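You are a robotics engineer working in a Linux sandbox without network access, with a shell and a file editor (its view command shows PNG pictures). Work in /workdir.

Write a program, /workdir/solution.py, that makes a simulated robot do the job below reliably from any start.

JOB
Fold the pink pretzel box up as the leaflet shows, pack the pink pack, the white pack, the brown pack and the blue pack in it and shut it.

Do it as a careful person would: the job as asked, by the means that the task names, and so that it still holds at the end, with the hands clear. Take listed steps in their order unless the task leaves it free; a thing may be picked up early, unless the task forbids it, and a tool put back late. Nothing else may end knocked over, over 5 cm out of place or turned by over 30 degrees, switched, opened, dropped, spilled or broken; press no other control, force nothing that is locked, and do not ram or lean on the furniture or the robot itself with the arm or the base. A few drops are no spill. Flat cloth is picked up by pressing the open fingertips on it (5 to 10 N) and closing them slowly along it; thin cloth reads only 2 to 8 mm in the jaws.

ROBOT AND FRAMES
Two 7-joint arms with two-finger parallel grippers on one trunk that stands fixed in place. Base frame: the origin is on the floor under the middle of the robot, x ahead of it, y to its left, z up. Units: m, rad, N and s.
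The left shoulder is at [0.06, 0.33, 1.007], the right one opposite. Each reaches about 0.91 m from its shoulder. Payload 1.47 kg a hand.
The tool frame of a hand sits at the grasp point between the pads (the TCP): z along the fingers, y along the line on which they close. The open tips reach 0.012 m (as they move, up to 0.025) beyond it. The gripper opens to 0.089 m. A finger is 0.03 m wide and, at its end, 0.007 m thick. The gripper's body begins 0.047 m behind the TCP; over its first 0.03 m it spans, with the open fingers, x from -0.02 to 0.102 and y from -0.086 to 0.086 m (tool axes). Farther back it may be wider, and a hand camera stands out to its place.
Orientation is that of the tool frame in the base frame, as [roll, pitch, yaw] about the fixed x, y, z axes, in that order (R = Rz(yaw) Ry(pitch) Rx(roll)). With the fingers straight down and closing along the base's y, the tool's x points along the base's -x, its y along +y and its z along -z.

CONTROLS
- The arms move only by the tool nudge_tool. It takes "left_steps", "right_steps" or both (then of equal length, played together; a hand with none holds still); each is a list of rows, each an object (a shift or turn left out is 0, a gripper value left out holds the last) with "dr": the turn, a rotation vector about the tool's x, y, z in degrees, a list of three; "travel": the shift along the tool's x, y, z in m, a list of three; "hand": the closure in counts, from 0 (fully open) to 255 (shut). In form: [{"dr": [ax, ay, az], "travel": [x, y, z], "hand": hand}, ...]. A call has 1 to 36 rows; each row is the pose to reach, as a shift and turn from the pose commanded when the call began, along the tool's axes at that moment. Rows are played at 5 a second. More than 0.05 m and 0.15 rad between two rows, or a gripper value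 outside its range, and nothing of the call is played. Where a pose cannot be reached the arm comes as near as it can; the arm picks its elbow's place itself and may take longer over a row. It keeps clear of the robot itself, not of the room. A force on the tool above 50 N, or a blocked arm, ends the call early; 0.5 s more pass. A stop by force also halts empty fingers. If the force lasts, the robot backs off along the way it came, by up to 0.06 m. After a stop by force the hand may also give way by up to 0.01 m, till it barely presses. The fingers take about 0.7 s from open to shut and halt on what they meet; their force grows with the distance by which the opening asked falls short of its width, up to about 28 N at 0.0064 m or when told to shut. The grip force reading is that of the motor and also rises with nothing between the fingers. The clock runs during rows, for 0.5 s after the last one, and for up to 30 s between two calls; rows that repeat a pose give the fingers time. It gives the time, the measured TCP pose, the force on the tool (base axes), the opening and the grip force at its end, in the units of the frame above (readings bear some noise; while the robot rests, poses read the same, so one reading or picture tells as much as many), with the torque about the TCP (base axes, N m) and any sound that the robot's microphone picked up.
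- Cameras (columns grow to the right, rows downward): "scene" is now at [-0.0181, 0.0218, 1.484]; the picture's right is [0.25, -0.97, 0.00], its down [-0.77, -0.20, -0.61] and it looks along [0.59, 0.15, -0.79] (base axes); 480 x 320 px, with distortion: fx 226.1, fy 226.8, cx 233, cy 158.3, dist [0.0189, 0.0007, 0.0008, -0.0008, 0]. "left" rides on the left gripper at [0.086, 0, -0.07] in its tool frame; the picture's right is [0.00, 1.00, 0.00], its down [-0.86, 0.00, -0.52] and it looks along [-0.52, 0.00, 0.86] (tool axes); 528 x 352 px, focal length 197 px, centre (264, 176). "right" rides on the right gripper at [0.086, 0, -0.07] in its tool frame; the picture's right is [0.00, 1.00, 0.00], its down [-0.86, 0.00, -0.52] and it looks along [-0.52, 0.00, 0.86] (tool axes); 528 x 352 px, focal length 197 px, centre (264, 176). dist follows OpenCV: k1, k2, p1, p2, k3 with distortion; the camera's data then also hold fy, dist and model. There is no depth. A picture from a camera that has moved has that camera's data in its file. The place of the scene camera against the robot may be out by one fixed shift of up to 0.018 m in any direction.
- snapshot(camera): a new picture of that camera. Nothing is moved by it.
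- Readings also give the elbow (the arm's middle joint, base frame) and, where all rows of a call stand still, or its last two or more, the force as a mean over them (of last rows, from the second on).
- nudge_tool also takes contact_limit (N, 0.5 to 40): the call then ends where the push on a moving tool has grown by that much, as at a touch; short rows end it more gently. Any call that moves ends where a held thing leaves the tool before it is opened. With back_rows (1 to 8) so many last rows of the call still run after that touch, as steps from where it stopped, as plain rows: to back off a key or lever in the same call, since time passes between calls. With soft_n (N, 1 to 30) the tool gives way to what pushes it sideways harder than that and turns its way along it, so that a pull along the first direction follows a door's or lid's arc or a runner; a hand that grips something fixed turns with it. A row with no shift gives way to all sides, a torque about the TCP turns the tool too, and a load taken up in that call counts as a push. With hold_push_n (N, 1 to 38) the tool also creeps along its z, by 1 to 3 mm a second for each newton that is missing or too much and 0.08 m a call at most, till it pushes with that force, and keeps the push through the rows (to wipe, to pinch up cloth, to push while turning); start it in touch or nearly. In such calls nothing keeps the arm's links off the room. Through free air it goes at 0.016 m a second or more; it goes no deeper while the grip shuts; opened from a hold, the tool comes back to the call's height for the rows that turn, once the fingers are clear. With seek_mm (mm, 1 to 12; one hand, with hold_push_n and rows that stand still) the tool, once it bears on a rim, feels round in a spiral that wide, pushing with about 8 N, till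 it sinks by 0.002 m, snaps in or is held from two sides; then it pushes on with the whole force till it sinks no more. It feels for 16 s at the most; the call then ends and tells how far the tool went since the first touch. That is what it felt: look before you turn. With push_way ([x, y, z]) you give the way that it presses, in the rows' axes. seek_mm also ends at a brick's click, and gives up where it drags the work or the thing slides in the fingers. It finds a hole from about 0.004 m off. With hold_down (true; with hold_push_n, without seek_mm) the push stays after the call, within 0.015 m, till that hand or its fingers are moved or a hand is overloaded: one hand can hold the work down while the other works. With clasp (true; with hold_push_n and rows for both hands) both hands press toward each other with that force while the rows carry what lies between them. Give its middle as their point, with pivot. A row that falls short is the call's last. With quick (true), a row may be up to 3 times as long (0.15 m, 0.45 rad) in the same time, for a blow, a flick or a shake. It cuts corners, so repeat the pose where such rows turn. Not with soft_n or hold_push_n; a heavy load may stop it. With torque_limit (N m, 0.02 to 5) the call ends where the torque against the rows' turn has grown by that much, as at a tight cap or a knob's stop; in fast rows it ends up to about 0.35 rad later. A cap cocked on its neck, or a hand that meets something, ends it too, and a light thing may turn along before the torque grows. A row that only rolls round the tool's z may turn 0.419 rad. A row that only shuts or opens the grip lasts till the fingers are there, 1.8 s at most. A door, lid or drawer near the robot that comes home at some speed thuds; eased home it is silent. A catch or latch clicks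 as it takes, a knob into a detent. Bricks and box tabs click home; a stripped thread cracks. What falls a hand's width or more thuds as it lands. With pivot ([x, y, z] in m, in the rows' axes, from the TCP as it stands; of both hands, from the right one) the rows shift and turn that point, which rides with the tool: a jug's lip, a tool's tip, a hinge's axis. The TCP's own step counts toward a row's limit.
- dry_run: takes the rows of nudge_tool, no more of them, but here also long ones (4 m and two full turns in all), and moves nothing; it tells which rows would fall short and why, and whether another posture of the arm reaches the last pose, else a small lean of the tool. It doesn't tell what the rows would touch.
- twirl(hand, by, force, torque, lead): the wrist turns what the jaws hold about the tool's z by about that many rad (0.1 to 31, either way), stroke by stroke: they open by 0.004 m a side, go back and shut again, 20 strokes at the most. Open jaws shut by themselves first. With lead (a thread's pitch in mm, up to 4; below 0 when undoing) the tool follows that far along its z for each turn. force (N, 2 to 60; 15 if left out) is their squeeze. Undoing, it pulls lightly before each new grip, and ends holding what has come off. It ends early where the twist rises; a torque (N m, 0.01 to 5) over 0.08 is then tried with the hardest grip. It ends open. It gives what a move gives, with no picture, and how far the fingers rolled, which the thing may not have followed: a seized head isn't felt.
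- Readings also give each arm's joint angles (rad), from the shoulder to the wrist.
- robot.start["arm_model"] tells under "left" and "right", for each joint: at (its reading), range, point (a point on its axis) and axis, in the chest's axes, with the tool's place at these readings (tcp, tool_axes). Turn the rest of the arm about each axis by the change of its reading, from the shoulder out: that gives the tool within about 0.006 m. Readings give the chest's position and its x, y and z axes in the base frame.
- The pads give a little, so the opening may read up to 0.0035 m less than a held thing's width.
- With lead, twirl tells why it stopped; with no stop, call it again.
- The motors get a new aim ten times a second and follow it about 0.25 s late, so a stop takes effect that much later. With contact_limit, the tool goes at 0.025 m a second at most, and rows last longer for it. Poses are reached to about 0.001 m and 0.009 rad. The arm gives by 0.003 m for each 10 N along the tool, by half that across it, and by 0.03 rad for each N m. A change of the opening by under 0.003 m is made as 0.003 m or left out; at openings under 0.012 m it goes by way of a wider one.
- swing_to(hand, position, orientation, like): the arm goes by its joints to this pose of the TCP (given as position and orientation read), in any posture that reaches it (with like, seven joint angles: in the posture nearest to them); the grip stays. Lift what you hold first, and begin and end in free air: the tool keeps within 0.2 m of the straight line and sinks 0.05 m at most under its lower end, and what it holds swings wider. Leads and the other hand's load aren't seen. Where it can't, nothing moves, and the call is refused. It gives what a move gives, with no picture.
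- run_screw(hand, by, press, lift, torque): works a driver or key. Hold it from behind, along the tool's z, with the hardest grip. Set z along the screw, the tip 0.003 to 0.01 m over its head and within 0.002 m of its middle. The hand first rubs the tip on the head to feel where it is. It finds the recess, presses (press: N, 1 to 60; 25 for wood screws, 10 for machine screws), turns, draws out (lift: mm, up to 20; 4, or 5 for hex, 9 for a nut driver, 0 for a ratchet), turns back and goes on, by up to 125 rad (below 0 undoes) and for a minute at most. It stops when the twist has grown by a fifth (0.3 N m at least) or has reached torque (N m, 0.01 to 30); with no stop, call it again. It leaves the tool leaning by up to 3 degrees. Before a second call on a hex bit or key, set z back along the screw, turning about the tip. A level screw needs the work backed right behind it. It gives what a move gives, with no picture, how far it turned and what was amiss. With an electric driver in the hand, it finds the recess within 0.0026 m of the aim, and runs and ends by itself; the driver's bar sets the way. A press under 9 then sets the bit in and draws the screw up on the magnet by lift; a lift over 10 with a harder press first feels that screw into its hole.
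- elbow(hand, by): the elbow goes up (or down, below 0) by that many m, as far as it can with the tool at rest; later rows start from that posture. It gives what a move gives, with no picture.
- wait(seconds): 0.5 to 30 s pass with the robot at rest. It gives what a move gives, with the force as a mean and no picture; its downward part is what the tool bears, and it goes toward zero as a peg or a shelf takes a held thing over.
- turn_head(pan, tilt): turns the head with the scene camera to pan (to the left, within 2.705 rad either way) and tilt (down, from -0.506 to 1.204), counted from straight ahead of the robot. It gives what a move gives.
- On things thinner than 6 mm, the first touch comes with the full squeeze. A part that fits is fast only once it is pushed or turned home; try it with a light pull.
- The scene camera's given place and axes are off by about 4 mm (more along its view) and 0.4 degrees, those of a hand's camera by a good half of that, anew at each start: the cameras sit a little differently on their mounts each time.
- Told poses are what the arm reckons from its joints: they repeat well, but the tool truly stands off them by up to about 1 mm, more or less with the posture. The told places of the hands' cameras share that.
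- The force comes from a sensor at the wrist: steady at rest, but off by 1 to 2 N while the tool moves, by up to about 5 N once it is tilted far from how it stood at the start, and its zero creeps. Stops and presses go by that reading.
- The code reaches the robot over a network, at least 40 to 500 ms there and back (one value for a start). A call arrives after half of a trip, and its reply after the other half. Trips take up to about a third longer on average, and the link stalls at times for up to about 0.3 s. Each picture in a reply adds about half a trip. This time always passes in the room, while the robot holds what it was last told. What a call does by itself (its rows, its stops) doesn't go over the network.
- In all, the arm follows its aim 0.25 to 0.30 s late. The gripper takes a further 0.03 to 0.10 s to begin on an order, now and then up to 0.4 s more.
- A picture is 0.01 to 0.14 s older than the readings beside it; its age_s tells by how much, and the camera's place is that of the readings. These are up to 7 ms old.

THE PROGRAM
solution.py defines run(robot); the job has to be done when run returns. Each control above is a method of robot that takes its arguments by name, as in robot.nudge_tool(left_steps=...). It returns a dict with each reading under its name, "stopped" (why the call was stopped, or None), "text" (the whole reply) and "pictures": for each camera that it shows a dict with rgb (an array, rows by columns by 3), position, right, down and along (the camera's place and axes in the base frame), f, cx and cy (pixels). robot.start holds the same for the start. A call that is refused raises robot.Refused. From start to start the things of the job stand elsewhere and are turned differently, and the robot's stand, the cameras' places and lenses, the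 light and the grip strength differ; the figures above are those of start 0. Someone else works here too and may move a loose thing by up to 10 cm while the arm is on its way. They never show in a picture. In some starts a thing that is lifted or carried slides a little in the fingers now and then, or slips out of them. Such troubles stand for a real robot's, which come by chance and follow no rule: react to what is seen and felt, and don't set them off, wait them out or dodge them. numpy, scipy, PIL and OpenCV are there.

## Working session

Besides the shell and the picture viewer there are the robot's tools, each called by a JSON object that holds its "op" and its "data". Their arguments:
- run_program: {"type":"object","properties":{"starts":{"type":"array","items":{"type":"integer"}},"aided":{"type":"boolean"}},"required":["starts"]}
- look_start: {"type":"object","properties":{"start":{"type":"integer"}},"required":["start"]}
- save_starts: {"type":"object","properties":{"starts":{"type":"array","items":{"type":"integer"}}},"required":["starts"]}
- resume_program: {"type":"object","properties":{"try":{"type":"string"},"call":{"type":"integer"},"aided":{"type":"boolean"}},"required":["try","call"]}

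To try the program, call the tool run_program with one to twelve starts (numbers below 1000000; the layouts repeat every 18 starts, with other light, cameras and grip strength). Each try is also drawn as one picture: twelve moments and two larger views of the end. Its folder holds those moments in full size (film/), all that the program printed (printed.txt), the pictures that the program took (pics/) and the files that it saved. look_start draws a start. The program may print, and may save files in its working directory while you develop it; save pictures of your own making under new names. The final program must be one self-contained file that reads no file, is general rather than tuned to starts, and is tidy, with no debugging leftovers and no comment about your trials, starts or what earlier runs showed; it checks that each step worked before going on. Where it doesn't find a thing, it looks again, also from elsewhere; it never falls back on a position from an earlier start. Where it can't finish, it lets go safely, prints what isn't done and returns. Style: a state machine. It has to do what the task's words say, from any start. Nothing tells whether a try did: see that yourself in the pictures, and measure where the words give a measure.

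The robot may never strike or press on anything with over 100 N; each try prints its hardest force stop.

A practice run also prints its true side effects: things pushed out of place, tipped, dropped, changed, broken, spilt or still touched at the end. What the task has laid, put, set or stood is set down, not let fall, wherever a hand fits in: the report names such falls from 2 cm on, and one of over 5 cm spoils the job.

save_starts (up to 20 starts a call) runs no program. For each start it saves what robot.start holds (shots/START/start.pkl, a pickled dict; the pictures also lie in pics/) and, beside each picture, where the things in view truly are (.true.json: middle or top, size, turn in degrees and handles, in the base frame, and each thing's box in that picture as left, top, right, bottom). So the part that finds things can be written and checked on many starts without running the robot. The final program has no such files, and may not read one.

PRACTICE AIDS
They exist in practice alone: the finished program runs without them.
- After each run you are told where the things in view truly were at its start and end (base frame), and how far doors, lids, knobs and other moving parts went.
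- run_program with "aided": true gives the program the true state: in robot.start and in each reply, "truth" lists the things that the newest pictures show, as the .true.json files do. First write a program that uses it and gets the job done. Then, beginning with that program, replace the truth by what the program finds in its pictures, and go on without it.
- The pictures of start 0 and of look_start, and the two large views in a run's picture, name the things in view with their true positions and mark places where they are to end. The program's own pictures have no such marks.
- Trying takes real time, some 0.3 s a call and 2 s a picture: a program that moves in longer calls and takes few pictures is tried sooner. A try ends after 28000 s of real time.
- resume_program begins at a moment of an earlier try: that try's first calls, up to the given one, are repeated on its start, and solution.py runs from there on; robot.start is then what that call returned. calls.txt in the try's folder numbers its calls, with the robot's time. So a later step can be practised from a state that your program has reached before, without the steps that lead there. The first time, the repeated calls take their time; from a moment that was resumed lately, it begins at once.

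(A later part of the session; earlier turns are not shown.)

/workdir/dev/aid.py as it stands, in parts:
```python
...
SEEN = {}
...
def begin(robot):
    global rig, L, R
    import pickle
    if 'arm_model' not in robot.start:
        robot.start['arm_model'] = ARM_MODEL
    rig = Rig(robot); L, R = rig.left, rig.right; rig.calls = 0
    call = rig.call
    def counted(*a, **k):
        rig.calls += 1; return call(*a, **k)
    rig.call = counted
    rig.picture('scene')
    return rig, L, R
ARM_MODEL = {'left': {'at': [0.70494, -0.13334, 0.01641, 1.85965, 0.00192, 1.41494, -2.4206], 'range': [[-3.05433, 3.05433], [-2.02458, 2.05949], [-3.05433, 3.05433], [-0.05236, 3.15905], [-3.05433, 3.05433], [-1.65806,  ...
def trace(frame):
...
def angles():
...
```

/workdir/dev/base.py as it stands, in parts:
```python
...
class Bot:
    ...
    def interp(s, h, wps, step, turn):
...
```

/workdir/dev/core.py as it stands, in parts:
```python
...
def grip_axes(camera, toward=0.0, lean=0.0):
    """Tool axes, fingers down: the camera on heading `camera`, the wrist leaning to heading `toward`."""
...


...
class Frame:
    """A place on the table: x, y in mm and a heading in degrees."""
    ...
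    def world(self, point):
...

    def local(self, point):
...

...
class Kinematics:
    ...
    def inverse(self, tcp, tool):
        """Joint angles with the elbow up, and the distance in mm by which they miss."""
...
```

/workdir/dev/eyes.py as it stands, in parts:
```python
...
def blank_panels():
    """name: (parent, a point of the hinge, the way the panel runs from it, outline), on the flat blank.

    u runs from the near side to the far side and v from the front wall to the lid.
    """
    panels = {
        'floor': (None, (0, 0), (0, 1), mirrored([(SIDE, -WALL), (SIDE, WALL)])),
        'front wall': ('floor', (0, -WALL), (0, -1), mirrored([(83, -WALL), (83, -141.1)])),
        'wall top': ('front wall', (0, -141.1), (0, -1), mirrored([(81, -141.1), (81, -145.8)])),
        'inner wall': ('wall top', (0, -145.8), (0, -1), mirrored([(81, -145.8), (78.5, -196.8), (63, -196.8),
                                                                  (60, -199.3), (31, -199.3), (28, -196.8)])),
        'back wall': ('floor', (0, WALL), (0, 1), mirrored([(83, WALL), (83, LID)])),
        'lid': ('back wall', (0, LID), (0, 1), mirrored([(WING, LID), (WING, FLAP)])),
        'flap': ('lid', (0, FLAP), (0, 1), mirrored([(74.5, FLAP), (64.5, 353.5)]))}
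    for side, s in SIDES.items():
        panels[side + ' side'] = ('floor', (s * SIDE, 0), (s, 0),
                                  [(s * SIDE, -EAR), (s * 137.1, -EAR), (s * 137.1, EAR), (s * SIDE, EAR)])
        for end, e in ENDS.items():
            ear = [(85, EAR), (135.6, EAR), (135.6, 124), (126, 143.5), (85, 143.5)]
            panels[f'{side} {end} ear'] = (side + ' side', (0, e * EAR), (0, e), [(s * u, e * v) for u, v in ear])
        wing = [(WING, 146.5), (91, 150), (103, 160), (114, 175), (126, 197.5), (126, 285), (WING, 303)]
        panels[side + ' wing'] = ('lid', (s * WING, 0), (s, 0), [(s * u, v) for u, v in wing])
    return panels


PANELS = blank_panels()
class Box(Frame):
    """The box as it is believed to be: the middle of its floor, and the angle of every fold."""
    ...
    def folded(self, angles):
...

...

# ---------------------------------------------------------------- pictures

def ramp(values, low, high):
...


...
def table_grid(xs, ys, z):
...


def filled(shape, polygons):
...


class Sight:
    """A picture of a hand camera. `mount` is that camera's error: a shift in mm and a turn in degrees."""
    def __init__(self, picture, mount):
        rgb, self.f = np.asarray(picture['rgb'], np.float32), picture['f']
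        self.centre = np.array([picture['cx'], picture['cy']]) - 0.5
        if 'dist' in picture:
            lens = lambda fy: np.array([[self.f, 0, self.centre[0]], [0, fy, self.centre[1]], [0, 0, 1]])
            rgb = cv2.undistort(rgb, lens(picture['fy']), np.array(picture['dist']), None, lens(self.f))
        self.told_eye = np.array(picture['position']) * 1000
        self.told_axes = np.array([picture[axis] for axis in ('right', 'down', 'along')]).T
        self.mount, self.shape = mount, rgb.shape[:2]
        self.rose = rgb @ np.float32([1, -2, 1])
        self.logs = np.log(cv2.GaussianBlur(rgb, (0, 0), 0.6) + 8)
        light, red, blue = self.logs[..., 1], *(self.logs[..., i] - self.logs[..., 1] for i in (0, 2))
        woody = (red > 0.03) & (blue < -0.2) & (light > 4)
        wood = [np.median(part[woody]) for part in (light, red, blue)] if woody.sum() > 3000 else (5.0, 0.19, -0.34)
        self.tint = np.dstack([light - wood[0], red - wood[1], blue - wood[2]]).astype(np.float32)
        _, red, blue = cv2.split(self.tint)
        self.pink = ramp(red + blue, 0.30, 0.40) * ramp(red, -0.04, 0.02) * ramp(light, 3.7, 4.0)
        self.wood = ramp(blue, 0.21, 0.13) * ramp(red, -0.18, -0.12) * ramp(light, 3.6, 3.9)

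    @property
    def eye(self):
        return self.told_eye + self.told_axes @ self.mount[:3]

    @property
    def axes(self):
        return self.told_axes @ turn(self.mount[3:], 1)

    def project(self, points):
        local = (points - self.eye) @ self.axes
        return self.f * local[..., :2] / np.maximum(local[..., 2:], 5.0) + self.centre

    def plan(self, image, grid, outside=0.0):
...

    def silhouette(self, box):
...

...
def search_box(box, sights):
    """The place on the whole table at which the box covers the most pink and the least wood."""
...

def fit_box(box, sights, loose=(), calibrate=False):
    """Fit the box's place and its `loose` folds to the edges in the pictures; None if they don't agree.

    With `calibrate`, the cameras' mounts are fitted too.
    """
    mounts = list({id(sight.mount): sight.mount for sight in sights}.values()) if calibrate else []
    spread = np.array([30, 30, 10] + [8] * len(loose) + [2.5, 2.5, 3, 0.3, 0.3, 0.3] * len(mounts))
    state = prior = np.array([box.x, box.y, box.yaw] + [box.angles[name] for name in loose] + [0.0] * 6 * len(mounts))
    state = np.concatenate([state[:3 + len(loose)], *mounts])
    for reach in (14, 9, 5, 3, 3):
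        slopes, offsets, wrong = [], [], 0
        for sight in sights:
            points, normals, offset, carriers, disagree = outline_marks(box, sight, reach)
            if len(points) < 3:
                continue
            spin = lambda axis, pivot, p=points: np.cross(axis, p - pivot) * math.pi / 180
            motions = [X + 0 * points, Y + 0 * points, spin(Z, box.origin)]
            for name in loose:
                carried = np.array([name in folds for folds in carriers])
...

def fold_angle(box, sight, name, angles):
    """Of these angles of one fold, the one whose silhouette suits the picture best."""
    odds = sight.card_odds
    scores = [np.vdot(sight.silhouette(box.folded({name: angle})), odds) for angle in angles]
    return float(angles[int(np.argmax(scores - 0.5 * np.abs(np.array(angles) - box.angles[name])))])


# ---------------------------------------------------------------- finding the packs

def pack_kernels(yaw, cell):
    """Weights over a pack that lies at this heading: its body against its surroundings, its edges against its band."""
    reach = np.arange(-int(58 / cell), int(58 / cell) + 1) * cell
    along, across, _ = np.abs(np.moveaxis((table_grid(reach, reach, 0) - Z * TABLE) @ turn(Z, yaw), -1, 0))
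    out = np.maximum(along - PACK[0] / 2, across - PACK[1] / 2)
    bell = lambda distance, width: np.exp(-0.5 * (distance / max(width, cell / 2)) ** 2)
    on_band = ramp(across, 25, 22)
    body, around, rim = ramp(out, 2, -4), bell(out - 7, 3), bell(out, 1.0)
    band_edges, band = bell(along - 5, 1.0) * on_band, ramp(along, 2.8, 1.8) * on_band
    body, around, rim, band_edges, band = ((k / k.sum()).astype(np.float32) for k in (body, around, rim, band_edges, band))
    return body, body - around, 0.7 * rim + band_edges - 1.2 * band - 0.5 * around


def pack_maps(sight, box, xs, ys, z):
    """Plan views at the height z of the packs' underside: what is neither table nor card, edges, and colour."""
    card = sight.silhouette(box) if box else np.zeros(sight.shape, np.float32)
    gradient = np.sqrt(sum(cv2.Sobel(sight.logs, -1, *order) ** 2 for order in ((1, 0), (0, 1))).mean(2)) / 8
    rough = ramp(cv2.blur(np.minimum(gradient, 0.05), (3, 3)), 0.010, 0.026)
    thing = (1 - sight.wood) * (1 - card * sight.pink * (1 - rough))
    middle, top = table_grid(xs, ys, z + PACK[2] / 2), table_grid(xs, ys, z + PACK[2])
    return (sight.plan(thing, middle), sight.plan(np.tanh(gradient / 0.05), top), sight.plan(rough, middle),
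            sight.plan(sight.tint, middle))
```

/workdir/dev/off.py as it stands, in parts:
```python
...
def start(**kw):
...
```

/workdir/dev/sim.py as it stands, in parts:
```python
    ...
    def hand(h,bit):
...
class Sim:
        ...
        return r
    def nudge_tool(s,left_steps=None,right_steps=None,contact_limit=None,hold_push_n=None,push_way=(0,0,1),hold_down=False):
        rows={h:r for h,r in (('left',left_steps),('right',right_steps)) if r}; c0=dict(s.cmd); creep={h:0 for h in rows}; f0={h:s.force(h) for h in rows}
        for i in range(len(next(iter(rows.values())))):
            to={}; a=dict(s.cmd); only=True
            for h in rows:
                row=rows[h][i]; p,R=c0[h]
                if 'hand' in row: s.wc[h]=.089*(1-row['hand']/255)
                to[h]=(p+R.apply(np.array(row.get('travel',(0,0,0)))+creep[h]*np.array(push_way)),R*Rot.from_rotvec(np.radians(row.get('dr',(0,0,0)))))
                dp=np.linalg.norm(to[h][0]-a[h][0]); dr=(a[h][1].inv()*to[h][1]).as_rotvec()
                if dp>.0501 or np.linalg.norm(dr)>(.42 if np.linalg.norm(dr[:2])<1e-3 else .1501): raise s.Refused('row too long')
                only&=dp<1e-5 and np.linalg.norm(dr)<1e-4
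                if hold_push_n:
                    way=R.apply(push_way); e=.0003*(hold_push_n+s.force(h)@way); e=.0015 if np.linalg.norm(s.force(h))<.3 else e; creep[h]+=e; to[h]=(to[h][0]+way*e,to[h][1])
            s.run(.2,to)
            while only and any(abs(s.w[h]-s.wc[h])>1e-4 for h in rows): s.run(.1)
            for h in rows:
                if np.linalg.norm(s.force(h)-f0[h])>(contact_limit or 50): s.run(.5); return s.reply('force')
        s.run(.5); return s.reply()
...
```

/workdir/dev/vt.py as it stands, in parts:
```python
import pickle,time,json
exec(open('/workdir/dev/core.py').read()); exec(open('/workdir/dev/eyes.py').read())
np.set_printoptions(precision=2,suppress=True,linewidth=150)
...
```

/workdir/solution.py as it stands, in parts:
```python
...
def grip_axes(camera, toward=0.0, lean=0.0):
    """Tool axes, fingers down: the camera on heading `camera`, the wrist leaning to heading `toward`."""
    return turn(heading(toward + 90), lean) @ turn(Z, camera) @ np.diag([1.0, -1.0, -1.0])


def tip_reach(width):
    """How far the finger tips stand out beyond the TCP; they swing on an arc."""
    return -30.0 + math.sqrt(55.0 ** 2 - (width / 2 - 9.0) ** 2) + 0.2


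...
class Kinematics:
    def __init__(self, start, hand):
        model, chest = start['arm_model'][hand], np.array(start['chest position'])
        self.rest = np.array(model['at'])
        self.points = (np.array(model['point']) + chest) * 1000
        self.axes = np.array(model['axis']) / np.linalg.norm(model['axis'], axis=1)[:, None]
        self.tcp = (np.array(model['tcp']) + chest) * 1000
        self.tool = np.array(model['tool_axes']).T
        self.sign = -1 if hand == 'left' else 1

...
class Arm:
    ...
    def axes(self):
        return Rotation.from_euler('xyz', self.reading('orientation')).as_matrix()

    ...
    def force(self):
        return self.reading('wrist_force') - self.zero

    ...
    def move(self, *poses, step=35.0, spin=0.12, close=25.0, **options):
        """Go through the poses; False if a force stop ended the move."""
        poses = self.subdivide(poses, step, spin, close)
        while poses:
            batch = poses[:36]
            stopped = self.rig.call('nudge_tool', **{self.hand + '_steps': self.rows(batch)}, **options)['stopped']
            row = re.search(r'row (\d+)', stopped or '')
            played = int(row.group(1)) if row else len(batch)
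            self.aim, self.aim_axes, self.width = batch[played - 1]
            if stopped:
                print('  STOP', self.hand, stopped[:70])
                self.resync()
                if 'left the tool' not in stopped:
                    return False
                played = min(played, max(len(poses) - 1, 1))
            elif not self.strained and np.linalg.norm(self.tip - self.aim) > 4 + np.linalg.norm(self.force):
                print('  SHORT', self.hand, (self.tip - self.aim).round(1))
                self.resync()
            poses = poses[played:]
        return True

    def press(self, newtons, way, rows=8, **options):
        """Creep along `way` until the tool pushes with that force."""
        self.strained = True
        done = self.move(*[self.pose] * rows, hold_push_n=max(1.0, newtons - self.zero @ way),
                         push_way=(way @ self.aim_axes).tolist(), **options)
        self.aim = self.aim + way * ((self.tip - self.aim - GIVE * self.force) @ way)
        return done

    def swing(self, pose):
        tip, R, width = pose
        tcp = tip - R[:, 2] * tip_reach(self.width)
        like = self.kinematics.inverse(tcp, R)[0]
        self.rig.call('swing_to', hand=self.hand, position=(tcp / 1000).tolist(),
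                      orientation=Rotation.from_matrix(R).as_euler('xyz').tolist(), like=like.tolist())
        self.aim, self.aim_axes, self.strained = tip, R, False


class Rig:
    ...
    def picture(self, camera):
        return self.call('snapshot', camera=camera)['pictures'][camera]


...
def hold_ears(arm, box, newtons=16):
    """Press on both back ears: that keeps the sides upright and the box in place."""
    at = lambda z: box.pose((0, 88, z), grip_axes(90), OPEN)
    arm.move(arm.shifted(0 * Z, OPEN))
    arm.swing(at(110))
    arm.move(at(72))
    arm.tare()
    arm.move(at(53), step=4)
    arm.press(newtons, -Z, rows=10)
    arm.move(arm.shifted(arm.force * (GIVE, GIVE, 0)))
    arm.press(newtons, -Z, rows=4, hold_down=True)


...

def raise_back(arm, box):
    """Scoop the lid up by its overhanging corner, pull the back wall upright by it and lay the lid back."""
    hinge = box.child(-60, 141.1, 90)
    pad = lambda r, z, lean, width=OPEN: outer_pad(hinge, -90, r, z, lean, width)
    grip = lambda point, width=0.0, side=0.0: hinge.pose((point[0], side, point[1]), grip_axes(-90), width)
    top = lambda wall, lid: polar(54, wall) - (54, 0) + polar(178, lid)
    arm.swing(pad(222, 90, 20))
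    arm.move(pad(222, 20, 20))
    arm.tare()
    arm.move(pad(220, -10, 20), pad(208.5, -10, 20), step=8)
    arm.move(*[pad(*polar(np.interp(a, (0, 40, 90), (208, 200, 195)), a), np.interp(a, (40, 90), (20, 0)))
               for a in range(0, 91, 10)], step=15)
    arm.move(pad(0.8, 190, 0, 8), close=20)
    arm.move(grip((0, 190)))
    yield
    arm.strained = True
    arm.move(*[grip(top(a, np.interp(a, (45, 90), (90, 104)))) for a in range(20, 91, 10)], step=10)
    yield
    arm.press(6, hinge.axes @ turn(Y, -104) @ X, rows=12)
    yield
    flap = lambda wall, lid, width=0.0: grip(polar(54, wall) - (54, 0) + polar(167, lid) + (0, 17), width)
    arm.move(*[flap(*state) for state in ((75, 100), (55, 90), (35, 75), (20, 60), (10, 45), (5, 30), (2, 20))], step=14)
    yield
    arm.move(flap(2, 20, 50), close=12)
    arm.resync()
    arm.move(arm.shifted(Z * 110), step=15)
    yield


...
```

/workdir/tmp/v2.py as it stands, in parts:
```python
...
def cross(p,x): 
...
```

View /workdir/tmp/a.png

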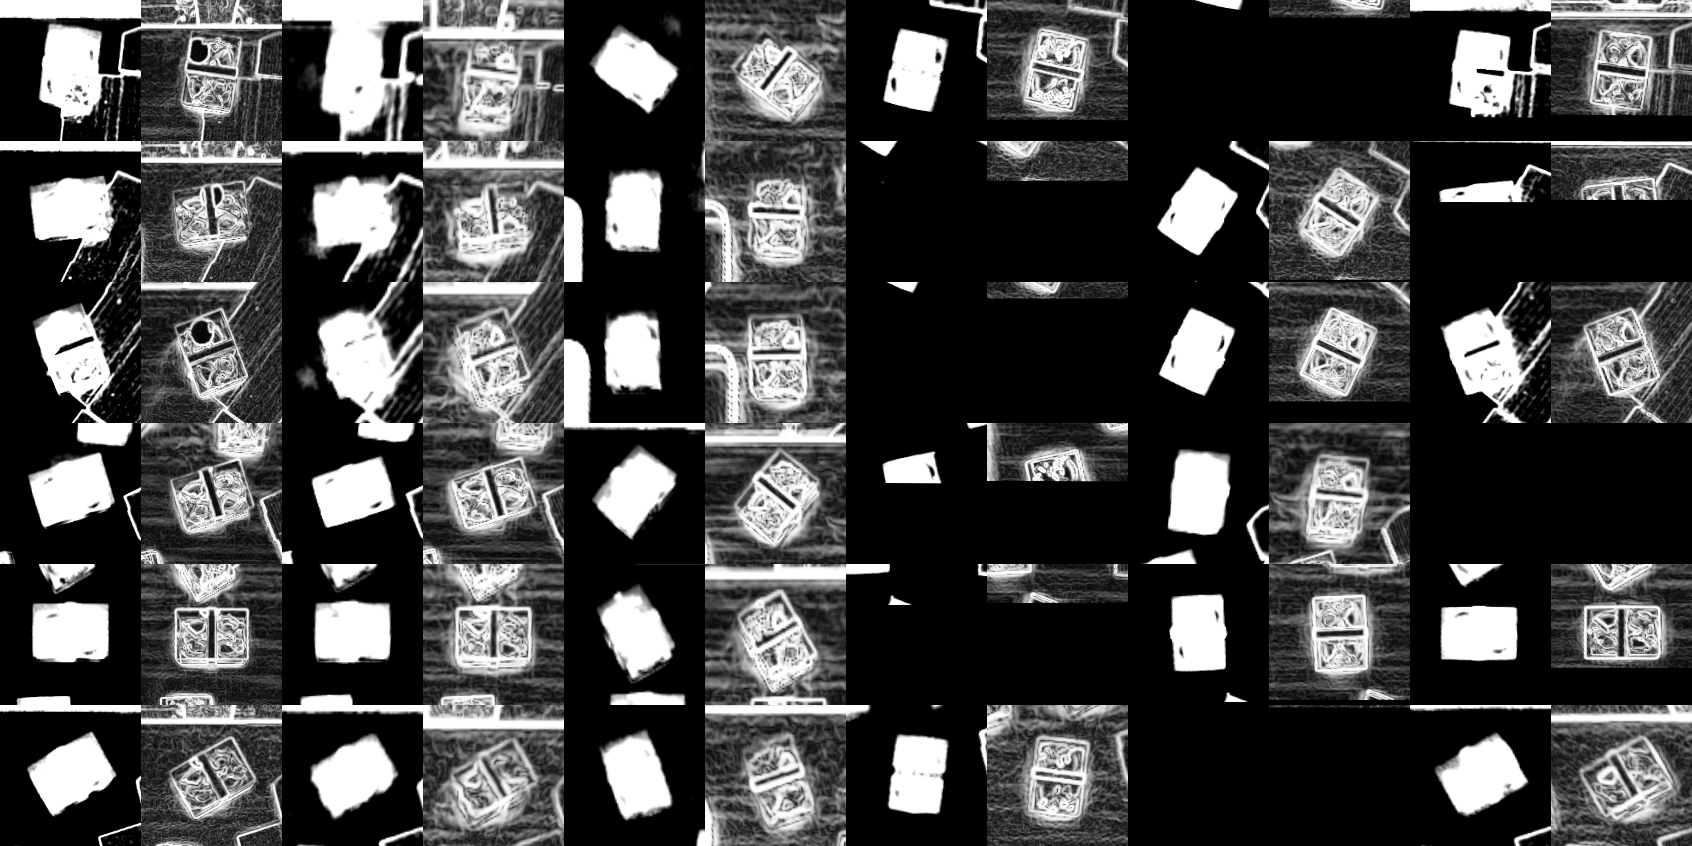

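```bash
cd /workdir && cat > tmp/k1.py <<'E'
exec(open('/workdir/dev/vt.py').read()); import glob
for s in range(18):
    T={t['name']:t for f in glob.glob(f'shots/{s}/pics/*.true.json') for t in json.load(open(f))['things']}
    d=pickle.load(open(f'shots/{s}/start.pkl','rb')); K=Kinematics(d,'right')
    P={n:Frame(t['centre'][0]*1000,t['centre'][1]*1000,t['yaw']+90) for n,t in T.items() if 'pack' in n}
    g=np.stack(np.meshgrid(np.linspace(-37,37,38),np.linspace(-26,26,27),[0]),-1).reshape(-1,3); out=[]
    for n,p in P.items():
        pts=np.vstack([p.local(q.world(g)) for m,q in P.items() if m!=n])
        if 'white tray' in T: pts=np.vstack([pts,p.local(np.array(T['white tray']['centre'])*1000+g*(107/37,107/26,0))])
        a=pts[np.abs(pts[:,0])<18]; gap=np.abs(a[:,1]).min()-26 if len(a) else 99
        rad=math.degrees(math.atan2(p.y+330,p.x-60)); h=(p.yaw-rad+90)%180-90; res=None
        for lean in (0,15,30,40,50):
            R=grip_axes(rad+h,rad+h+180,lean); r=[K.inverse(p.world((0,0,z))-R[:,2]*20,R) for z in (10,110)]
            if max(m for q,m in r)<1 and min(q[3] for q,m in r)>.45: res=lean; break
        out.append(f'{n[:2]} gap{min(gap,99):.0f}'+(f' d{np.hypot(p.x-60,p.y+330):.0f} off{h:.0f} lean{res}' if res!=0 else ''))
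    print(s,out)
for lean in (0,15,30,45):
    R=grip_axes(0,180,lean)
    print(lean,[(dd,round(K.inverse(np.array([60+dd,-330,750.])-R[:,2]*20,R)[0][3],2),round(K.inverse(np.array([60+dd,-330,750.])-R[:,2]*20,R)[1])) for dd in (200,250,650,700,720,740,780,820,860)])
E
python3 tmp/k1.py | sed 's/np.float64//g' | tr -d "'"
```

```text
0 [pi gap93, wh gap55, br gap99 d812 off-15 lean30, bl gap99]
1 [pi gap76, wh gap75, br gap38, bl gap99]
2 [pi gap34, wh gap28, br gap73, bl gap37]
3 [pi gap99, wh gap95, br gap27, bl gap20]
4 [pi gap58, wh gap34, br gap99, bl gap29]
5 [pi gap99, wh gap99, br gap99, bl gap99 d768 off21 lean15]
6 [pi gap99, wh gap51, br gap99, bl gap99]
7 [pi gap99, wh gap99, br gap51, bl gap99]
8 [pi gap20, wh gap95, br gap99, bl gap73]
9 [pi gap99, wh gap72, br gap99, bl gap99 d719 off13 lean15]
10 [pi gap99, wh gap47, br gap58 d772 off62 lean40, bl gap99]
11 [pi gap99, wh gap99, br gap99, bl gap99 d812 off6 lean30]
12 [pi gap98, wh gap76, br gap52, bl gap61]
13 [pi gap66, wh gap71, br gap99, bl gap99]
14 [pi gap99, wh gap99, br gap70, bl gap99]
15 [pi gap99, wh gap99, br gap41, bl gap35]
16 [pi gap67, wh gap38, br gap37 d724 off-33 lean15, bl gap99]
17 [pi gap76, wh gap18, br gap31, bl gap99]
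0 [(200, (3.19), 0), (250, (3.02), 0), (650, (1.37), 0), (700, (0.96), 0), (720, (0.65), 0), (740, (0.3), 13), (780, (0.24), 50), (820, (0.21), 83), (860, (0.2), 117)]
15 [(200, (3.45), 0), (250, (3.25), 0), (650, (1.75), 0), (700, (1.48), 0), (720, (1.35), 0), (740, (1.2), 0), (780, (0.77), 0), (820, (0.28), 30), (860, (0.25), 64)]
30 [(200, (3.65), 0), (250, (3.35), 0), (650, (1.99), 0), (700, (1.76), 0), (720, (1.66), 0), (740, (1.55), 0), (780, (1.3), 0), (820, (0.96), 0), (860, (0.25), 15)]
45 [(200, (3.91), 0), (250, (3.2), 0), (650, (2.12), 0), (700, (1.91), 0), (720, (1.82), 0), (740, (1.73), 0), (780, (1.52), 0), (820, (1.26), 0), (860, (0.89), 0)]
```

```bash
cd /workdir && mkdir -p dev/old && cp dev/core.py dev/skills.py dev/aid.py dev/t2.py dev/old/ && cat > dev/core.py <<'E'
"""Fold the pretzel box as its leaflet shows, pack the four packs into it and shut it.

One hand pins the card while the other folds it. Everything is found with the hand cameras, by fitting
a model of the box to the pictures. Lengths are in mm and angles in degrees.
"""
import math
import re

import cv2
import numpy as np
from scipy.spatial.transform import Rotation

X, Y, Z = np.eye(3)
TABLE = 740.0                    # height of the table top
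OPEN, PAD = 89.0, 15.2           # the gripper's widest opening; half a finger's width
GIVE = 0.55                      # how far the arm yields, in mm per newton
CARD, PACK = 1.6, (74.0, 52.0, 21.0)
SIDE, WALL, EAR, LID, FLAP, WING = 83.5, 87.1, 84.8, 141.1, 308.0, 80.0   # creases, from the floor's middle
SIDES, ENDS = {'far': 1, 'near': -1}, {'back': 1, 'front': -1}


class Setback(Exception):
    """Something did not come out as it should have."""


def require(condition, otherwise):
    if not condition:
        raise Setback(otherwise)


# ---------------------------------------------------------------- geometry

def turn(axis, degrees):
    return Rotation.from_rotvec(np.asarray(axis, float) * math.radians(degrees)).as_matrix()


def polar(length, degrees):
    return length * np.array([math.cos(math.radians(degrees)), math.sin(math.radians(degrees))])


def grip_axes(camera, toward=0.0, lean=0.0):
    """Tool axes, fingers down: the camera on heading `camera`, the wrist leaning to heading `toward`."""
    return turn([*polar(1, toward + 90), 0], lean) @ turn(Z, camera) @ np.diag([1.0, -1.0, -1.0])


def tip_reach(width):
    """How far the finger tips stand out beyond the TCP; they swing on an arc."""
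    return math.sqrt(55.0 ** 2 - (width / 2 - 9.0) ** 2) - 29.8


class Frame:
    """A place on the table and a heading."""

    def __init__(self, x, y, yaw):
        self.x, self.y, self.yaw = x, y, yaw
        self.origin, self.axes = np.array([x, y, TABLE]), turn(Z, yaw)

    def world(self, point):
        return self.origin + np.asarray(point, float) @ self.axes.T

    def local(self, point):
        return (np.asarray(point, float) - self.origin) @ self.axes

    def child(self, u, v, yaw):
        return Frame(*self.world((u, v, 0))[:2], self.yaw + yaw)

    def toward(self, other, share):
        return Frame(*(self.origin + share * (other.origin - self.origin))[:2], self.yaw + share * (other.yaw - self.yaw))

    def distance(self, other):
        return float(np.linalg.norm(self.origin - other.origin))

    def near(self, other, distance, degrees):
        return self.distance(other) < distance and abs(self.yaw - other.yaw) < degrees

    def pose(self, point, axes, width=0.0):
        return self.world(point), self.axes @ axes, width


BASE = Frame(0.0, 0.0, 0.0)


# ---------------------------------------------------------------- the arms

class Kinematics:
    def __init__(self, start, hand):
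        model, chest = start['arm_model'][hand], np.array(start['chest position'])
        self.rest, self.range = np.array(model['at']), np.array(model['range'])
        self.points = (np.array(model['point']) + chest) * 1000
        self.axes = np.array(model['axis']) / np.linalg.norm(model['axis'], axis=1)[:, None]
        self.tcp = (np.array(model['tcp']) + chest) * 1000
        self.tool = np.array(model['tool_axes']).T
        self.shoulder, self.sign = self.points[0], np.sign(self.axes[0, 2])

    def forward(self, q):
        turns = Rotation.from_rotvec(self.axes * (q - self.rest)[:, None]).as_matrix()
        R, t, points, axes = np.eye(3), np.zeros(3), np.empty((7, 3)), np.empty((7, 3))
        for i in range(7):
            points[i], axes[i] = R @ self.points[i] + t, R @ self.axes[i]
            t, R = t + R @ (self.points[i] - turns[i] @ self.points[i]), R @ turns[i]
        return R @ self.tcp + t, R @ self.tool, points, axes

    def inverse(self, tcp, tool):
        """Joint angles with the elbow up, and whether they reach that pose with room to spare."""
        bearing = math.atan2(tcp[1] - self.shoulder[1], tcp[0] - self.shoulder[0])
        q = np.array([self.sign * bearing, 0.3, 0.0, 1.8, 0.0, 1.0, 0.0])
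        roll = self.forward(q)[1].T @ tool
        q[6] = self.sign * math.atan2(roll[1, 0] - roll[0, 1], roll[0, 0] + roll[1, 1])
        free = [0, 1, 3, 4, 5, 6]
        for _ in range(60):
            t, R, points, axes = self.forward(q)
            miss = np.r_[tcp - t, 300 * Rotation.from_matrix(tool @ R.T).as_rotvec()]
            if np.linalg.norm(miss) < 0.2:
                break
            J = np.vstack([np.cross(axes, t - points).T, 300 * axes.T])[:, free]
            dq = np.linalg.solve(J.T @ J + 400 * np.eye(6), J.T @ miss)
            q[free] += dq / max(1, np.abs(dq).max() / 0.4)
        q[6] = (q[6] + math.pi) % (2 * math.pi) - math.pi
        spare = np.minimum(q - self.range[:, 0], self.range[:, 1] - q).min()
        return q, np.linalg.norm(miss) < 1 and spare > 0.08 and q[3] > 0.7


class Arm:
    """One arm. A pose is (the point midway between the finger tips, tool axes, opening)."""

    def __init__(self, rig, hand):
        self.rig, self.hand = rig, hand
        self.kinematics = Kinematics(rig.robot.start, hand)
        self.width, self.zero, self.mount = min(self.opening, OPEN), np.zeros(3), np.zeros(6)
        self.carrying = False
        self.resync()

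    def reading(self, name):
        return np.array(self.rig.reply[self.hand + '_' + name])

    @property
    def axes(self):
        return Rotation.from_euler('xyz', self.reading('orientation')).as_matrix()

    @property
    def opening(self):
        return float(self.reading('width')) * 1000

    @property
    def tip(self):
        return self.reading('position') * 1000 + self.axes[:, 2] * tip_reach(self.width)

    @property
    def height(self):
        return self.tip[2] - TABLE

    @property
    def force(self):
        return self.reading('wrist_force') - self.zero

    def tare(self):
        self.zero = self.reading('wrist_force')

    def resync(self):
        """Take the measured pose for the commanded one, as the robot does after a stop."""
        self.aim, self.aim_axes, self.strained = self.tip, self.axes, False

    def shifted(self, by=0.0, width=None):
        return self.aim + by, self.aim_axes, self.width if width is None else width

    def raised(self, height):
        return self.shifted(Z * max(0.0, TABLE + height - self.aim[2]))

    def reaches(self, pose):
        tip, R, width = pose
        return self.kinematics.inverse(tip - R[:, 2] * tip_reach(width), R)[1]

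    def rows(self, poses):
        tcp = self.aim - self.aim_axes[:, 2] * tip_reach(self.width)
        return [{'travel': ((tip - R[:, 2] * tip_reach(width) - tcp) @ self.aim_axes / 1000).tolist(),
                 'dr': Rotation.from_matrix(self.aim_axes.T @ R).as_rotvec(degrees=True).tolist(),
                 'hand': int(round(255 * np.clip(1 - width / OPEN, 0, 1)))} for tip, R, width in poses]

    def subdivide(self, poses, step, spin, close):
        out, (p0, R0, w0) = [], self.shifted()
        for p1, R1, w1 in poses:
            twist = Rotation.from_matrix(R0.T @ R1).as_rotvec(degrees=True)
            n = math.ceil(max(1, np.linalg.norm(p1 - p0) / step, np.linalg.norm(twist) / spin, abs(w1 - w0) / close))
            out += [(p0 + (p1 - p0) * k, R0 @ turn(twist, k), w0 + (w1 - w0) * k) for k in np.arange(1, n + 1) / n]
            p0, R0, w0 = p1, R1, w1
        return out

    def move(self, *poses, step=35.0, spin=7.0, close=25.0, **options):
        """Go through the poses. Gives False if a touch ended the move, which takes a `contact_limit`."""
        poses = self.subdivide(poses, step, spin, close)
        while poses:
            batch = poses[:36]
            stopped = self.rig.call('nudge_tool', **{self.hand + '_steps': self.rows(batch)}, **options)['stopped']
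            row = re.search(r'row (\d+)', stopped or '')
            played = int(np.clip(int(row.group(1)), 1, len(batch))) if row else len(batch)
            self.aim, self.aim_axes, self.width = batch[played - 1]
            miss = 0 if self.strained else np.linalg.norm(self.tip - self.aim) - np.linalg.norm(self.force)
            if stopped or miss > 4:
                self.resync()
            if not stopped:
                require(miss < 15, f'the {self.hand} arm fell short')
            elif 'left the tool' in stopped:
                require(not self.carrying, f'the {self.hand} hand lost what it held')
                played = min(played, max(len(poses) - 1, 1))
            else:
                require('contact_limit' in options, f'the {self.hand} arm was stopped: {stopped}')
                return False
            poses = poses[played:]
        return True

    def lower(self, *poses):
        """Go gently through what should be free air."""
        require(self.move(*poses, step=10, contact_limit=6), f'the {self.hand} hand met something on its way')

    def press(self, newtons, way, rows=8, **options):
        """Creep along `way` until the tool pushes with that force."""
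        self.strained = True
        self.move(*[self.shifted()] * rows, hold_push_n=float(np.clip(newtons - self.zero @ way, 1, 38)),
                  push_way=(way @ self.aim_axes).tolist(), **options)
        self.aim = self.aim + way * ((self.tip - self.aim - GIVE * self.force) @ way)

    def withdraw(self, height=110.0):
        """Ease off whatever the hand presses on and go straight up."""
        tip = self.tip
        self.strained = True
        self.move((tip, self.aim_axes, self.width), (tip + Z * 25, self.aim_axes, self.width), step=6)
        self.resync()
        self.move(self.raised(height))

    def travel(self, pose, height=110.0):
        """Rise to that height, swing over to the pose with the elbow up, and come down to it."""
        tip, R, width = pose
        if self.aim[2] < TABLE + height - 5:
            self.move(self.raised(height))
        over = tip + Z * max(0.0, TABLE + height - tip[2])
        tcp = over - R[:, 2] * tip_reach(self.width)
        stopped = self.rig.call('swing_to', hand=self.hand, position=(tcp / 1000).tolist(),
                                orientation=Rotation.from_matrix(R).as_euler('xyz').tolist(),
                                like=self.kinematics.inverse(tcp, R)[0].tolist())['stopped']
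        self.resync()
        require(not stopped, f'the {self.hand} arm was stopped: {stopped}')
        self.aim, self.aim_axes = over, R
        if over[2] > tip[2] or abs(width - self.width) > 1:
            self.move(pose, close=45)

    def look(self):
        return Sight(self.rig.call('snapshot', camera=self.hand)['pictures'][self.hand], self.mount)


class Rig:
    """The robot, its latest readings and the number of clicks heard."""

    def __init__(self, robot):
        self.robot, self.reply, self.clicks = robot, robot.start, 0
        self.left, self.right = Arm(self, 'left'), Arm(self, 'right')

    def call(self, control, **arguments):
        try:
            reply = getattr(self.robot, control)(**arguments)
        except self.robot.Refused as refusal:
            raise Setback(f'{control} was refused: {refusal}') from refusal
        self.clicks += str(reply.get('heard')).count('click')
        self.reply = {**self.reply, 'stopped': None, **reply}
        return self.reply
E
python3 - <<'E'
s=open('/workdir/dev/eyes.py').read()
s=s.replace('''def fit_box(box, sights, loose=(), calibrate=False):
    """Fit the box's place and its `loose` folds to the edges in the pictures; None if they don't agree.

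    With `calibrate`, the cameras' mounts are fitted too.
    """
    mounts = list({id(sight.mount): sight.mount for sight in sights}.values()) if calibrate else []
    spread = np.array([30, 30, 10] + [8] * len(loose) + [2.5, 2.5, 3, 0.3, 0.3, 0.3] * len(mounts))
    state = prior = np.array([box.x, box.y, box.yaw] + [box.angles[name] for name in loose] + [0.0] * 6 * len(mounts))
    state = np.concatenate([state[:3 + len(loose)], *mounts])
    for reach in (14, 9, 5, 3, 3):
''','''def fit_box(box, sights, loose=(), doubt=20.0, mounts=()):
    """Fit the box's place, known to about `doubt`, and its `loose` folds to the edges in the pictures.

    The cameras' `mounts`, if given, are fitted as well. Gives None if the pictures don't agree.
    """
    spread = np.array([doubt, doubt, doubt / 3] + [8] * len(loose) + [2.5, 2.5, 3, 0.3, 0.3, 0.3] * len(mounts))
    state = prior = np.concatenate([[box.x, box.y, box.yaw], [box.angles[name] for name in loose], *mounts])
    for reach in (14, 9, 5, 3, 3):
''')
a=s.index('def fold_angle'); b=s.index('# ---------------------------------------------------------------- finding the packs')
s=s[:a]+'''def read_fold(box, sights, name):
    """The box with that fold at the angle whose silhouette suits the pictures best."""
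    def score(angle):
        fit = sum(np.vdot(sight.silhouette(box.folded({name: angle})), sight.card_odds) for sight in sights)
        return fit - abs(angle - box.angles[name])
    return box.folded({name: max(np.arange(0.0, 101, 4), key=score)})


# ---------------------------------------------------------------- finding the table

CELL = 5.0
MAP_X, MAP_Y = np.arange(200, 950, CELL), np.arange(-850, 850, CELL)


def on_map(polygons):
    return filled((len(MAP_X), len(MAP_Y)), [(p[:, 1::-1] - (MAP_Y[0], MAP_X[0])) / CELL for p in polygons])


def rectangle(frame, us, vs):
    return frame.world([(us[0], vs[0], 0), (us[1], vs[0], 0), (us[1], vs[1], 0), (us[0], vs[1], 0)])


class Table:
    """The wooden top: its front edge (x), its left end (y) and a map of where it is bare."""

    def __init__(self, sights):
        wood = lambda xs, ys: np.max([sight.plan(sight.wood, table_grid(xs, ys, 0)) for sight in sights], axis=0)
        xs = np.arange(180.0, 620)
        self.edge = self.steepest(xs, wood(xs, np.arange(-400, 400, 4)).mean(1), 'front edge')
        ys = np.arange(900.0, 200, -1)
        self.left_end = self.steepest(ys, wood(self.edge + np.arange(10, 320, 4), ys).mean(0), 'left end')
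        self.bare = wood(MAP_X, MAP_Y) > 0.4

    @staticmethod
    def steepest(places, profile, what):
        rise = np.convolve(profile, np.r_[np.ones(6), 0, -np.ones(6)] / 6, 'valid')
        require(rise.max() > 0.15, f"the table's {what} was not found")
        return float(places[6 + rise.argmax()])


'''+s[b:]
a=s.index('def pack_maps')
s=s[:a]+'''def pack_maps(sight, box, xs, ys, z):
    """Plan views of packs that lie at height z: what is neither table nor card, edges, roughness and colour."""
    gradient = np.sqrt(sum(cv2.Sobel(sight.logs, -1, *order) ** 2 for order in ((1, 0), (0, 1))).mean(2)) / 8
    rough = ramp(cv2.blur(np.minimum(gradient, 0.05), (3, 3)), 0.010, 0.026)
    thing = (1 - sight.wood) * (1 - sight.silhouette(box) * sight.pink * (1 - rough))
    middle, top = table_grid(xs, ys, z + PACK[2] / 2), table_grid(xs, ys, z + PACK[2])
    return (sight.plan(thing, middle), sight.plan(np.tanh(gradient / 0.05), top), sight.plan(rough, middle),
            sight.plan(sight.tint, middle))


def spot_packs(sight, box, xs, ys, yaws, z=0.0):
    """Everything on that grid that looks like a pack, best first: (score, place, {colour: how unlike it})."""
    cell = xs[1] - xs[0]
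    thing, edges, rough, tint = pack_maps(sight, box, xs, ys, z)
    kernels = [pack_kernels(yaw, cell) for yaw in yaws]
    scores = np.array([cv2.filter2D(thing, -1, shape, borderType=cv2.BORDER_REPLICATE)
                       + cv2.filter2D(edges, -1, lines, borderType=cv2.BORDER_REPLICATE) for _, shape, lines in kernels])
    best, spots, half = scores.max(0), [], len(kernels[0][0]) // 2
    while best.max() > PACK_SCORE:
        i, j = np.unravel_index(best.argmax(), best.shape)
        k = scores[:, i, j].argmax()
        mean = lambda plan: np.tensordot(kernels[k][0], cv2.getRectSubPix(plan, (2 * half + 1,) * 2, (int(j), int(i))), 2)
        if mean(rough) > 0.55:
            unlike = {name: float(np.linalg.norm((mean(tint) - colour) * (0.3, 1, 1))) for name, colour in COLOURS.items()}
            spots.append((float(best[i, j]), Frame(xs[i], ys[j], yaws[k]), unlike))
        best[np.hypot(xs[:, None] - xs[i], ys - ys[j]) < 48] = 0
    return spots


def find_packs(sights, box, table):
    """colour: place, for the packs that these pictures show on the table."""
    xs, ys = np.arange(table.edge - 30, table.edge + 520, 2.5), np.arange(-800, table.left_end, 2.5)
    spots = [spot for sight in sights for spot in spot_packs(sight, box, xs, ys, np.arange(0.0, 180, 10))]
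    ranked = sorted(((score - 4 * unlike[name], name, place) for score, place, unlike in spots for name in COLOURS
                     if unlike[name] < 0.13), key=lambda entry: -entry[0])
    packs = {}
    for _, name, place in ranked:
        if name not in packs and all(place.distance(other) > 45 for other in packs.values()):
            packs[name] = place
    return packs


def refine_pack(sight, box, place, within, z=0.0):
    """The exact place of the pack that lies within that distance of `place`; None if there is none."""
    for cell, reach, yaws in ((2.0, within, np.arange(-90.0, 90, 10)), (1.0, 5, np.arange(-8.0, 9, 2))):
        steps = np.arange(-reach - 60, reach + 61, cell)
        spots = spot_packs(sight, box, place.x + steps, place.y + steps, place.yaw + yaws, z)
        spots = [spot for _, spot, _ in spots if spot.distance(place) < reach + 3]
        if not spots:
            return None
        place = spots[0]
    return place
'''
s=s.replace('''def pack_kernels(yaw, cell):''','''COLOURS = {'pink': (-0.03, 0.07, 0.32), 'white': (0.15, -0.11, 0.25),        # against the wood: log brightness,
           'brown': (-0.30, -0.05, 0.27), 'blue': (0.04, -0.25, 0.37)}       # log red/green and log blue/green
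PACK_SCORE = 0.85


def pack_kernels(yaw, cell):''')
s=s.replace('''        self.wood = ramp(blue, 0.21, 0.13) * ramp(red, -0.18, -0.12) * ramp(light, 3.6, 3.9)
''','''        self.wood = ramp(blue, 0.21, 0.13) * ramp(red, -0.18, -0.12) * ramp(light, 3.6, 3.9)
        self.card_odds = 1.3 * self.pink - 0.7 * self.wood - 0.3
''').replace('''
    @property
    def card_odds(self):
        return 1.3 * self.pink - 0.7 * self.wood - 0.3
''','')
open('/workdir/dev/eyes.py','w').write(s)
E
cat > dev/skills.py <<'E'


# ---------------------------------------------------------------- holding and moving the box

def settle_on(arm, newtons):
    """Press down, and go on pressing while the other hand works."""
    for push in (newtons / 2, newtons):
        arm.press(push, -Z)
        arm.move(arm.shifted(arm.force * (0.7, 0.7, 0) * newtons / push))
    arm.press(newtons, -Z, rows=4, hold_down=True)


class Hold:
    """A way of pinning the box: which hand presses where, how it stands and how hard it presses."""

    def __init__(self, hand, point, axes, width, newtons):
        self.hand, self.point, self.axes, self.width, self.newtons = hand, np.array(point), axes, width, newtons

    def over(self, box, height):
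        return box.pose(self.point + Z * height, self.axes, self.width)

    def apply(self, arm, box):
        arm.move(self.over(box, max(70 - self.point[2], 22)))
        arm.tare()
        arm.lower(self.over(box, 6))
        settle_on(arm, self.newtons)
        require(abs(arm.height - self.point[2]) < 6, f'the {self.hand} hand did not come down on the card')


FLOOR_FRONT = Hold('right', (0, -45, 3), grip_axes(0, 270, 35), 0, 28)
FLOOR_BACK = Hold('left', (0, 45, 3), grip_axes(0, 90, 30), 0, 28)
BACK_EARS = Hold('left', (0, 88, 53), grip_axes(90), OPEN, 16)
FLOOR_MIDDLE = Hold('right', (40, -10, 1), grip_axes(0, 290, 8), 0, 30)
LID_FLAT = Hold('right', (0, 185, 3), grip_axes(0, 270, 25), 0, 25)
WALL_TOP = Hold('right', (0, -94.5, 54), grip_axes(270, 270, 12), OPEN, 12)


def drag(arm, box, goal):
    """Slide the open blank over the table under the finger tips."""
    at = lambda frame, z: frame.pose((0, 25, z), grip_axes(0), OPEN)
    arm.travel(at(box, 70))
    arm.tare()
    arm.lower(at(box, 6))
    arm.press(7, -Z)
    depth = arm.aim[2] - TABLE
    arm.move(*[at(box.toward(goal, share), depth) for share in np.linspace(0, 1.08, 6)], step=14, spin=3,
             hold_push_n=7 - arm.zero @ -Z)
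    arm.withdraw()


def at_front_wall(box, z, width):
    return box.pose((0, -EAR, z), grip_axes(0), width)


def grip_front_wall(arm, box):
    arm.travel(at_front_wall(box, 70, 34))
    arm.tare()
    arm.lower(at_front_wall(box, 25, 34))
    arm.move(at_front_wall(box, 25, 0), at_front_wall(box, 25, 0), close=12)
    require(2.5 < arm.opening < 9, 'the front wall is not in the fingers')


def slide_by_front_wall(arm, box, goal):
    arm.move(*[at_front_wall(box.toward(goal, share), 26, 0) for share in np.linspace(0, 1, 5)],
             at_front_wall(goal, 24.5, 0), step=10, spin=2.5)


def release_front_wall(arm):
    arm.move(arm.shifted(width=30), close=10)
    arm.move(arm.raised(110))


# ---------------------------------------------------------------- folding
# A `hinge` is a frame on a crease with x along the flat panel; r is the distance out from that crease.

def outer_pad(hinge, camera, r, z, lean, width=OPEN):
    """The pose that has the end of the outer finger's pad at r, z."""
    return hinge.pose(np.array([r, 0, z]) - turn(Y, lean) @ X * width / 2, grip_axes(camera, 0, lean), width)


def against_panel(length, degrees):
    """Where the end of an upright finger stands (r, z) when it holds a panel at that angle."""
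    cos, sin = polar(1, degrees)
    if degrees <= 90:
        overlap = np.interp(degrees, (0, 30, 50, 70, 90), (0, 0, 2, 7, 14))
        return np.array([length * cos + CARD / 2 * sin, length * sin - overlap])
    return np.array([(length - 14) * cos + CARD / 2 * sin, (length - 14) * sin + CARD / 2 * (1 - cos)])


def fold_panel(arm, hinge, camera, length, last, overhang=False, narrow=OPEN):
    """Carry a flat panel's edge up on a finger pad, and push the panel over to `last`, since card springs back."""
    lean = 6 if overhang else 4
    at = lambda r, z: outer_pad(hinge, camera, r, z, lean, np.interp(r, (-20, 15), (narrow, OPEN)))
    arm.travel(at(length + 7, 18))
    arm.tare()
    if overhang:
        arm.lower(at(length + 7, -4), at(length + 3, -4))
    else:
        arm.move(at(length + 5, 6), at(length + 4, 2), step=6)
        arm.press(3.5, -Z)
    arm.press(6, hinge.axes @ -X, rows=10)
    off_edge = lambda point: (point - at(length, 0)[0]) @ hinge.axes
    if not overhang and off_edge(arm.tip)[0] > -8:
        arm.press(14, -Z)
    offset = np.array([max(off_edge(arm.aim)[0], -10), off_edge(arm.tip)[2]])
    arm.move(*[at(*against_panel(length, a) + offset * np.interp(a, (45, 100), (1, 0)))
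               for a in np.r_[0:40:4.5, 44:last:8, last]])
    arm.move(*[at(*against_panel(length, a)) for a in np.arange(last, 85, -15)], at(14, length - 5), at(16, length + 25))
    arm.resync()


def fold_ear(arm, box, side, end):
    """Sweep an ear round its crease into the box."""
    def at(degrees, lift=0.0):
        along, inward = polar(42, degrees)
        u = 92 - inward + np.interp(degrees, (40, 85), (PAD, -PAD))
        z = np.interp(degrees, (20, 90, 150), (12, 30, 22))
        return box.pose((SIDES[side] * u, ENDS[end] * (EAR + along + 13), z + lift), grip_axes(0))
    arm.travel(at(-45, 60), height=90)
    arm.move(at(-45), step=15)
    arm.move(*[at(a) for a in np.linspace(-25, 168, 22)], step=12)
    arm.move(at(135), at(120, 65), step=15)


def straighten_side(arm, box, side):
    """Push a side that has sagged outward upright again."""
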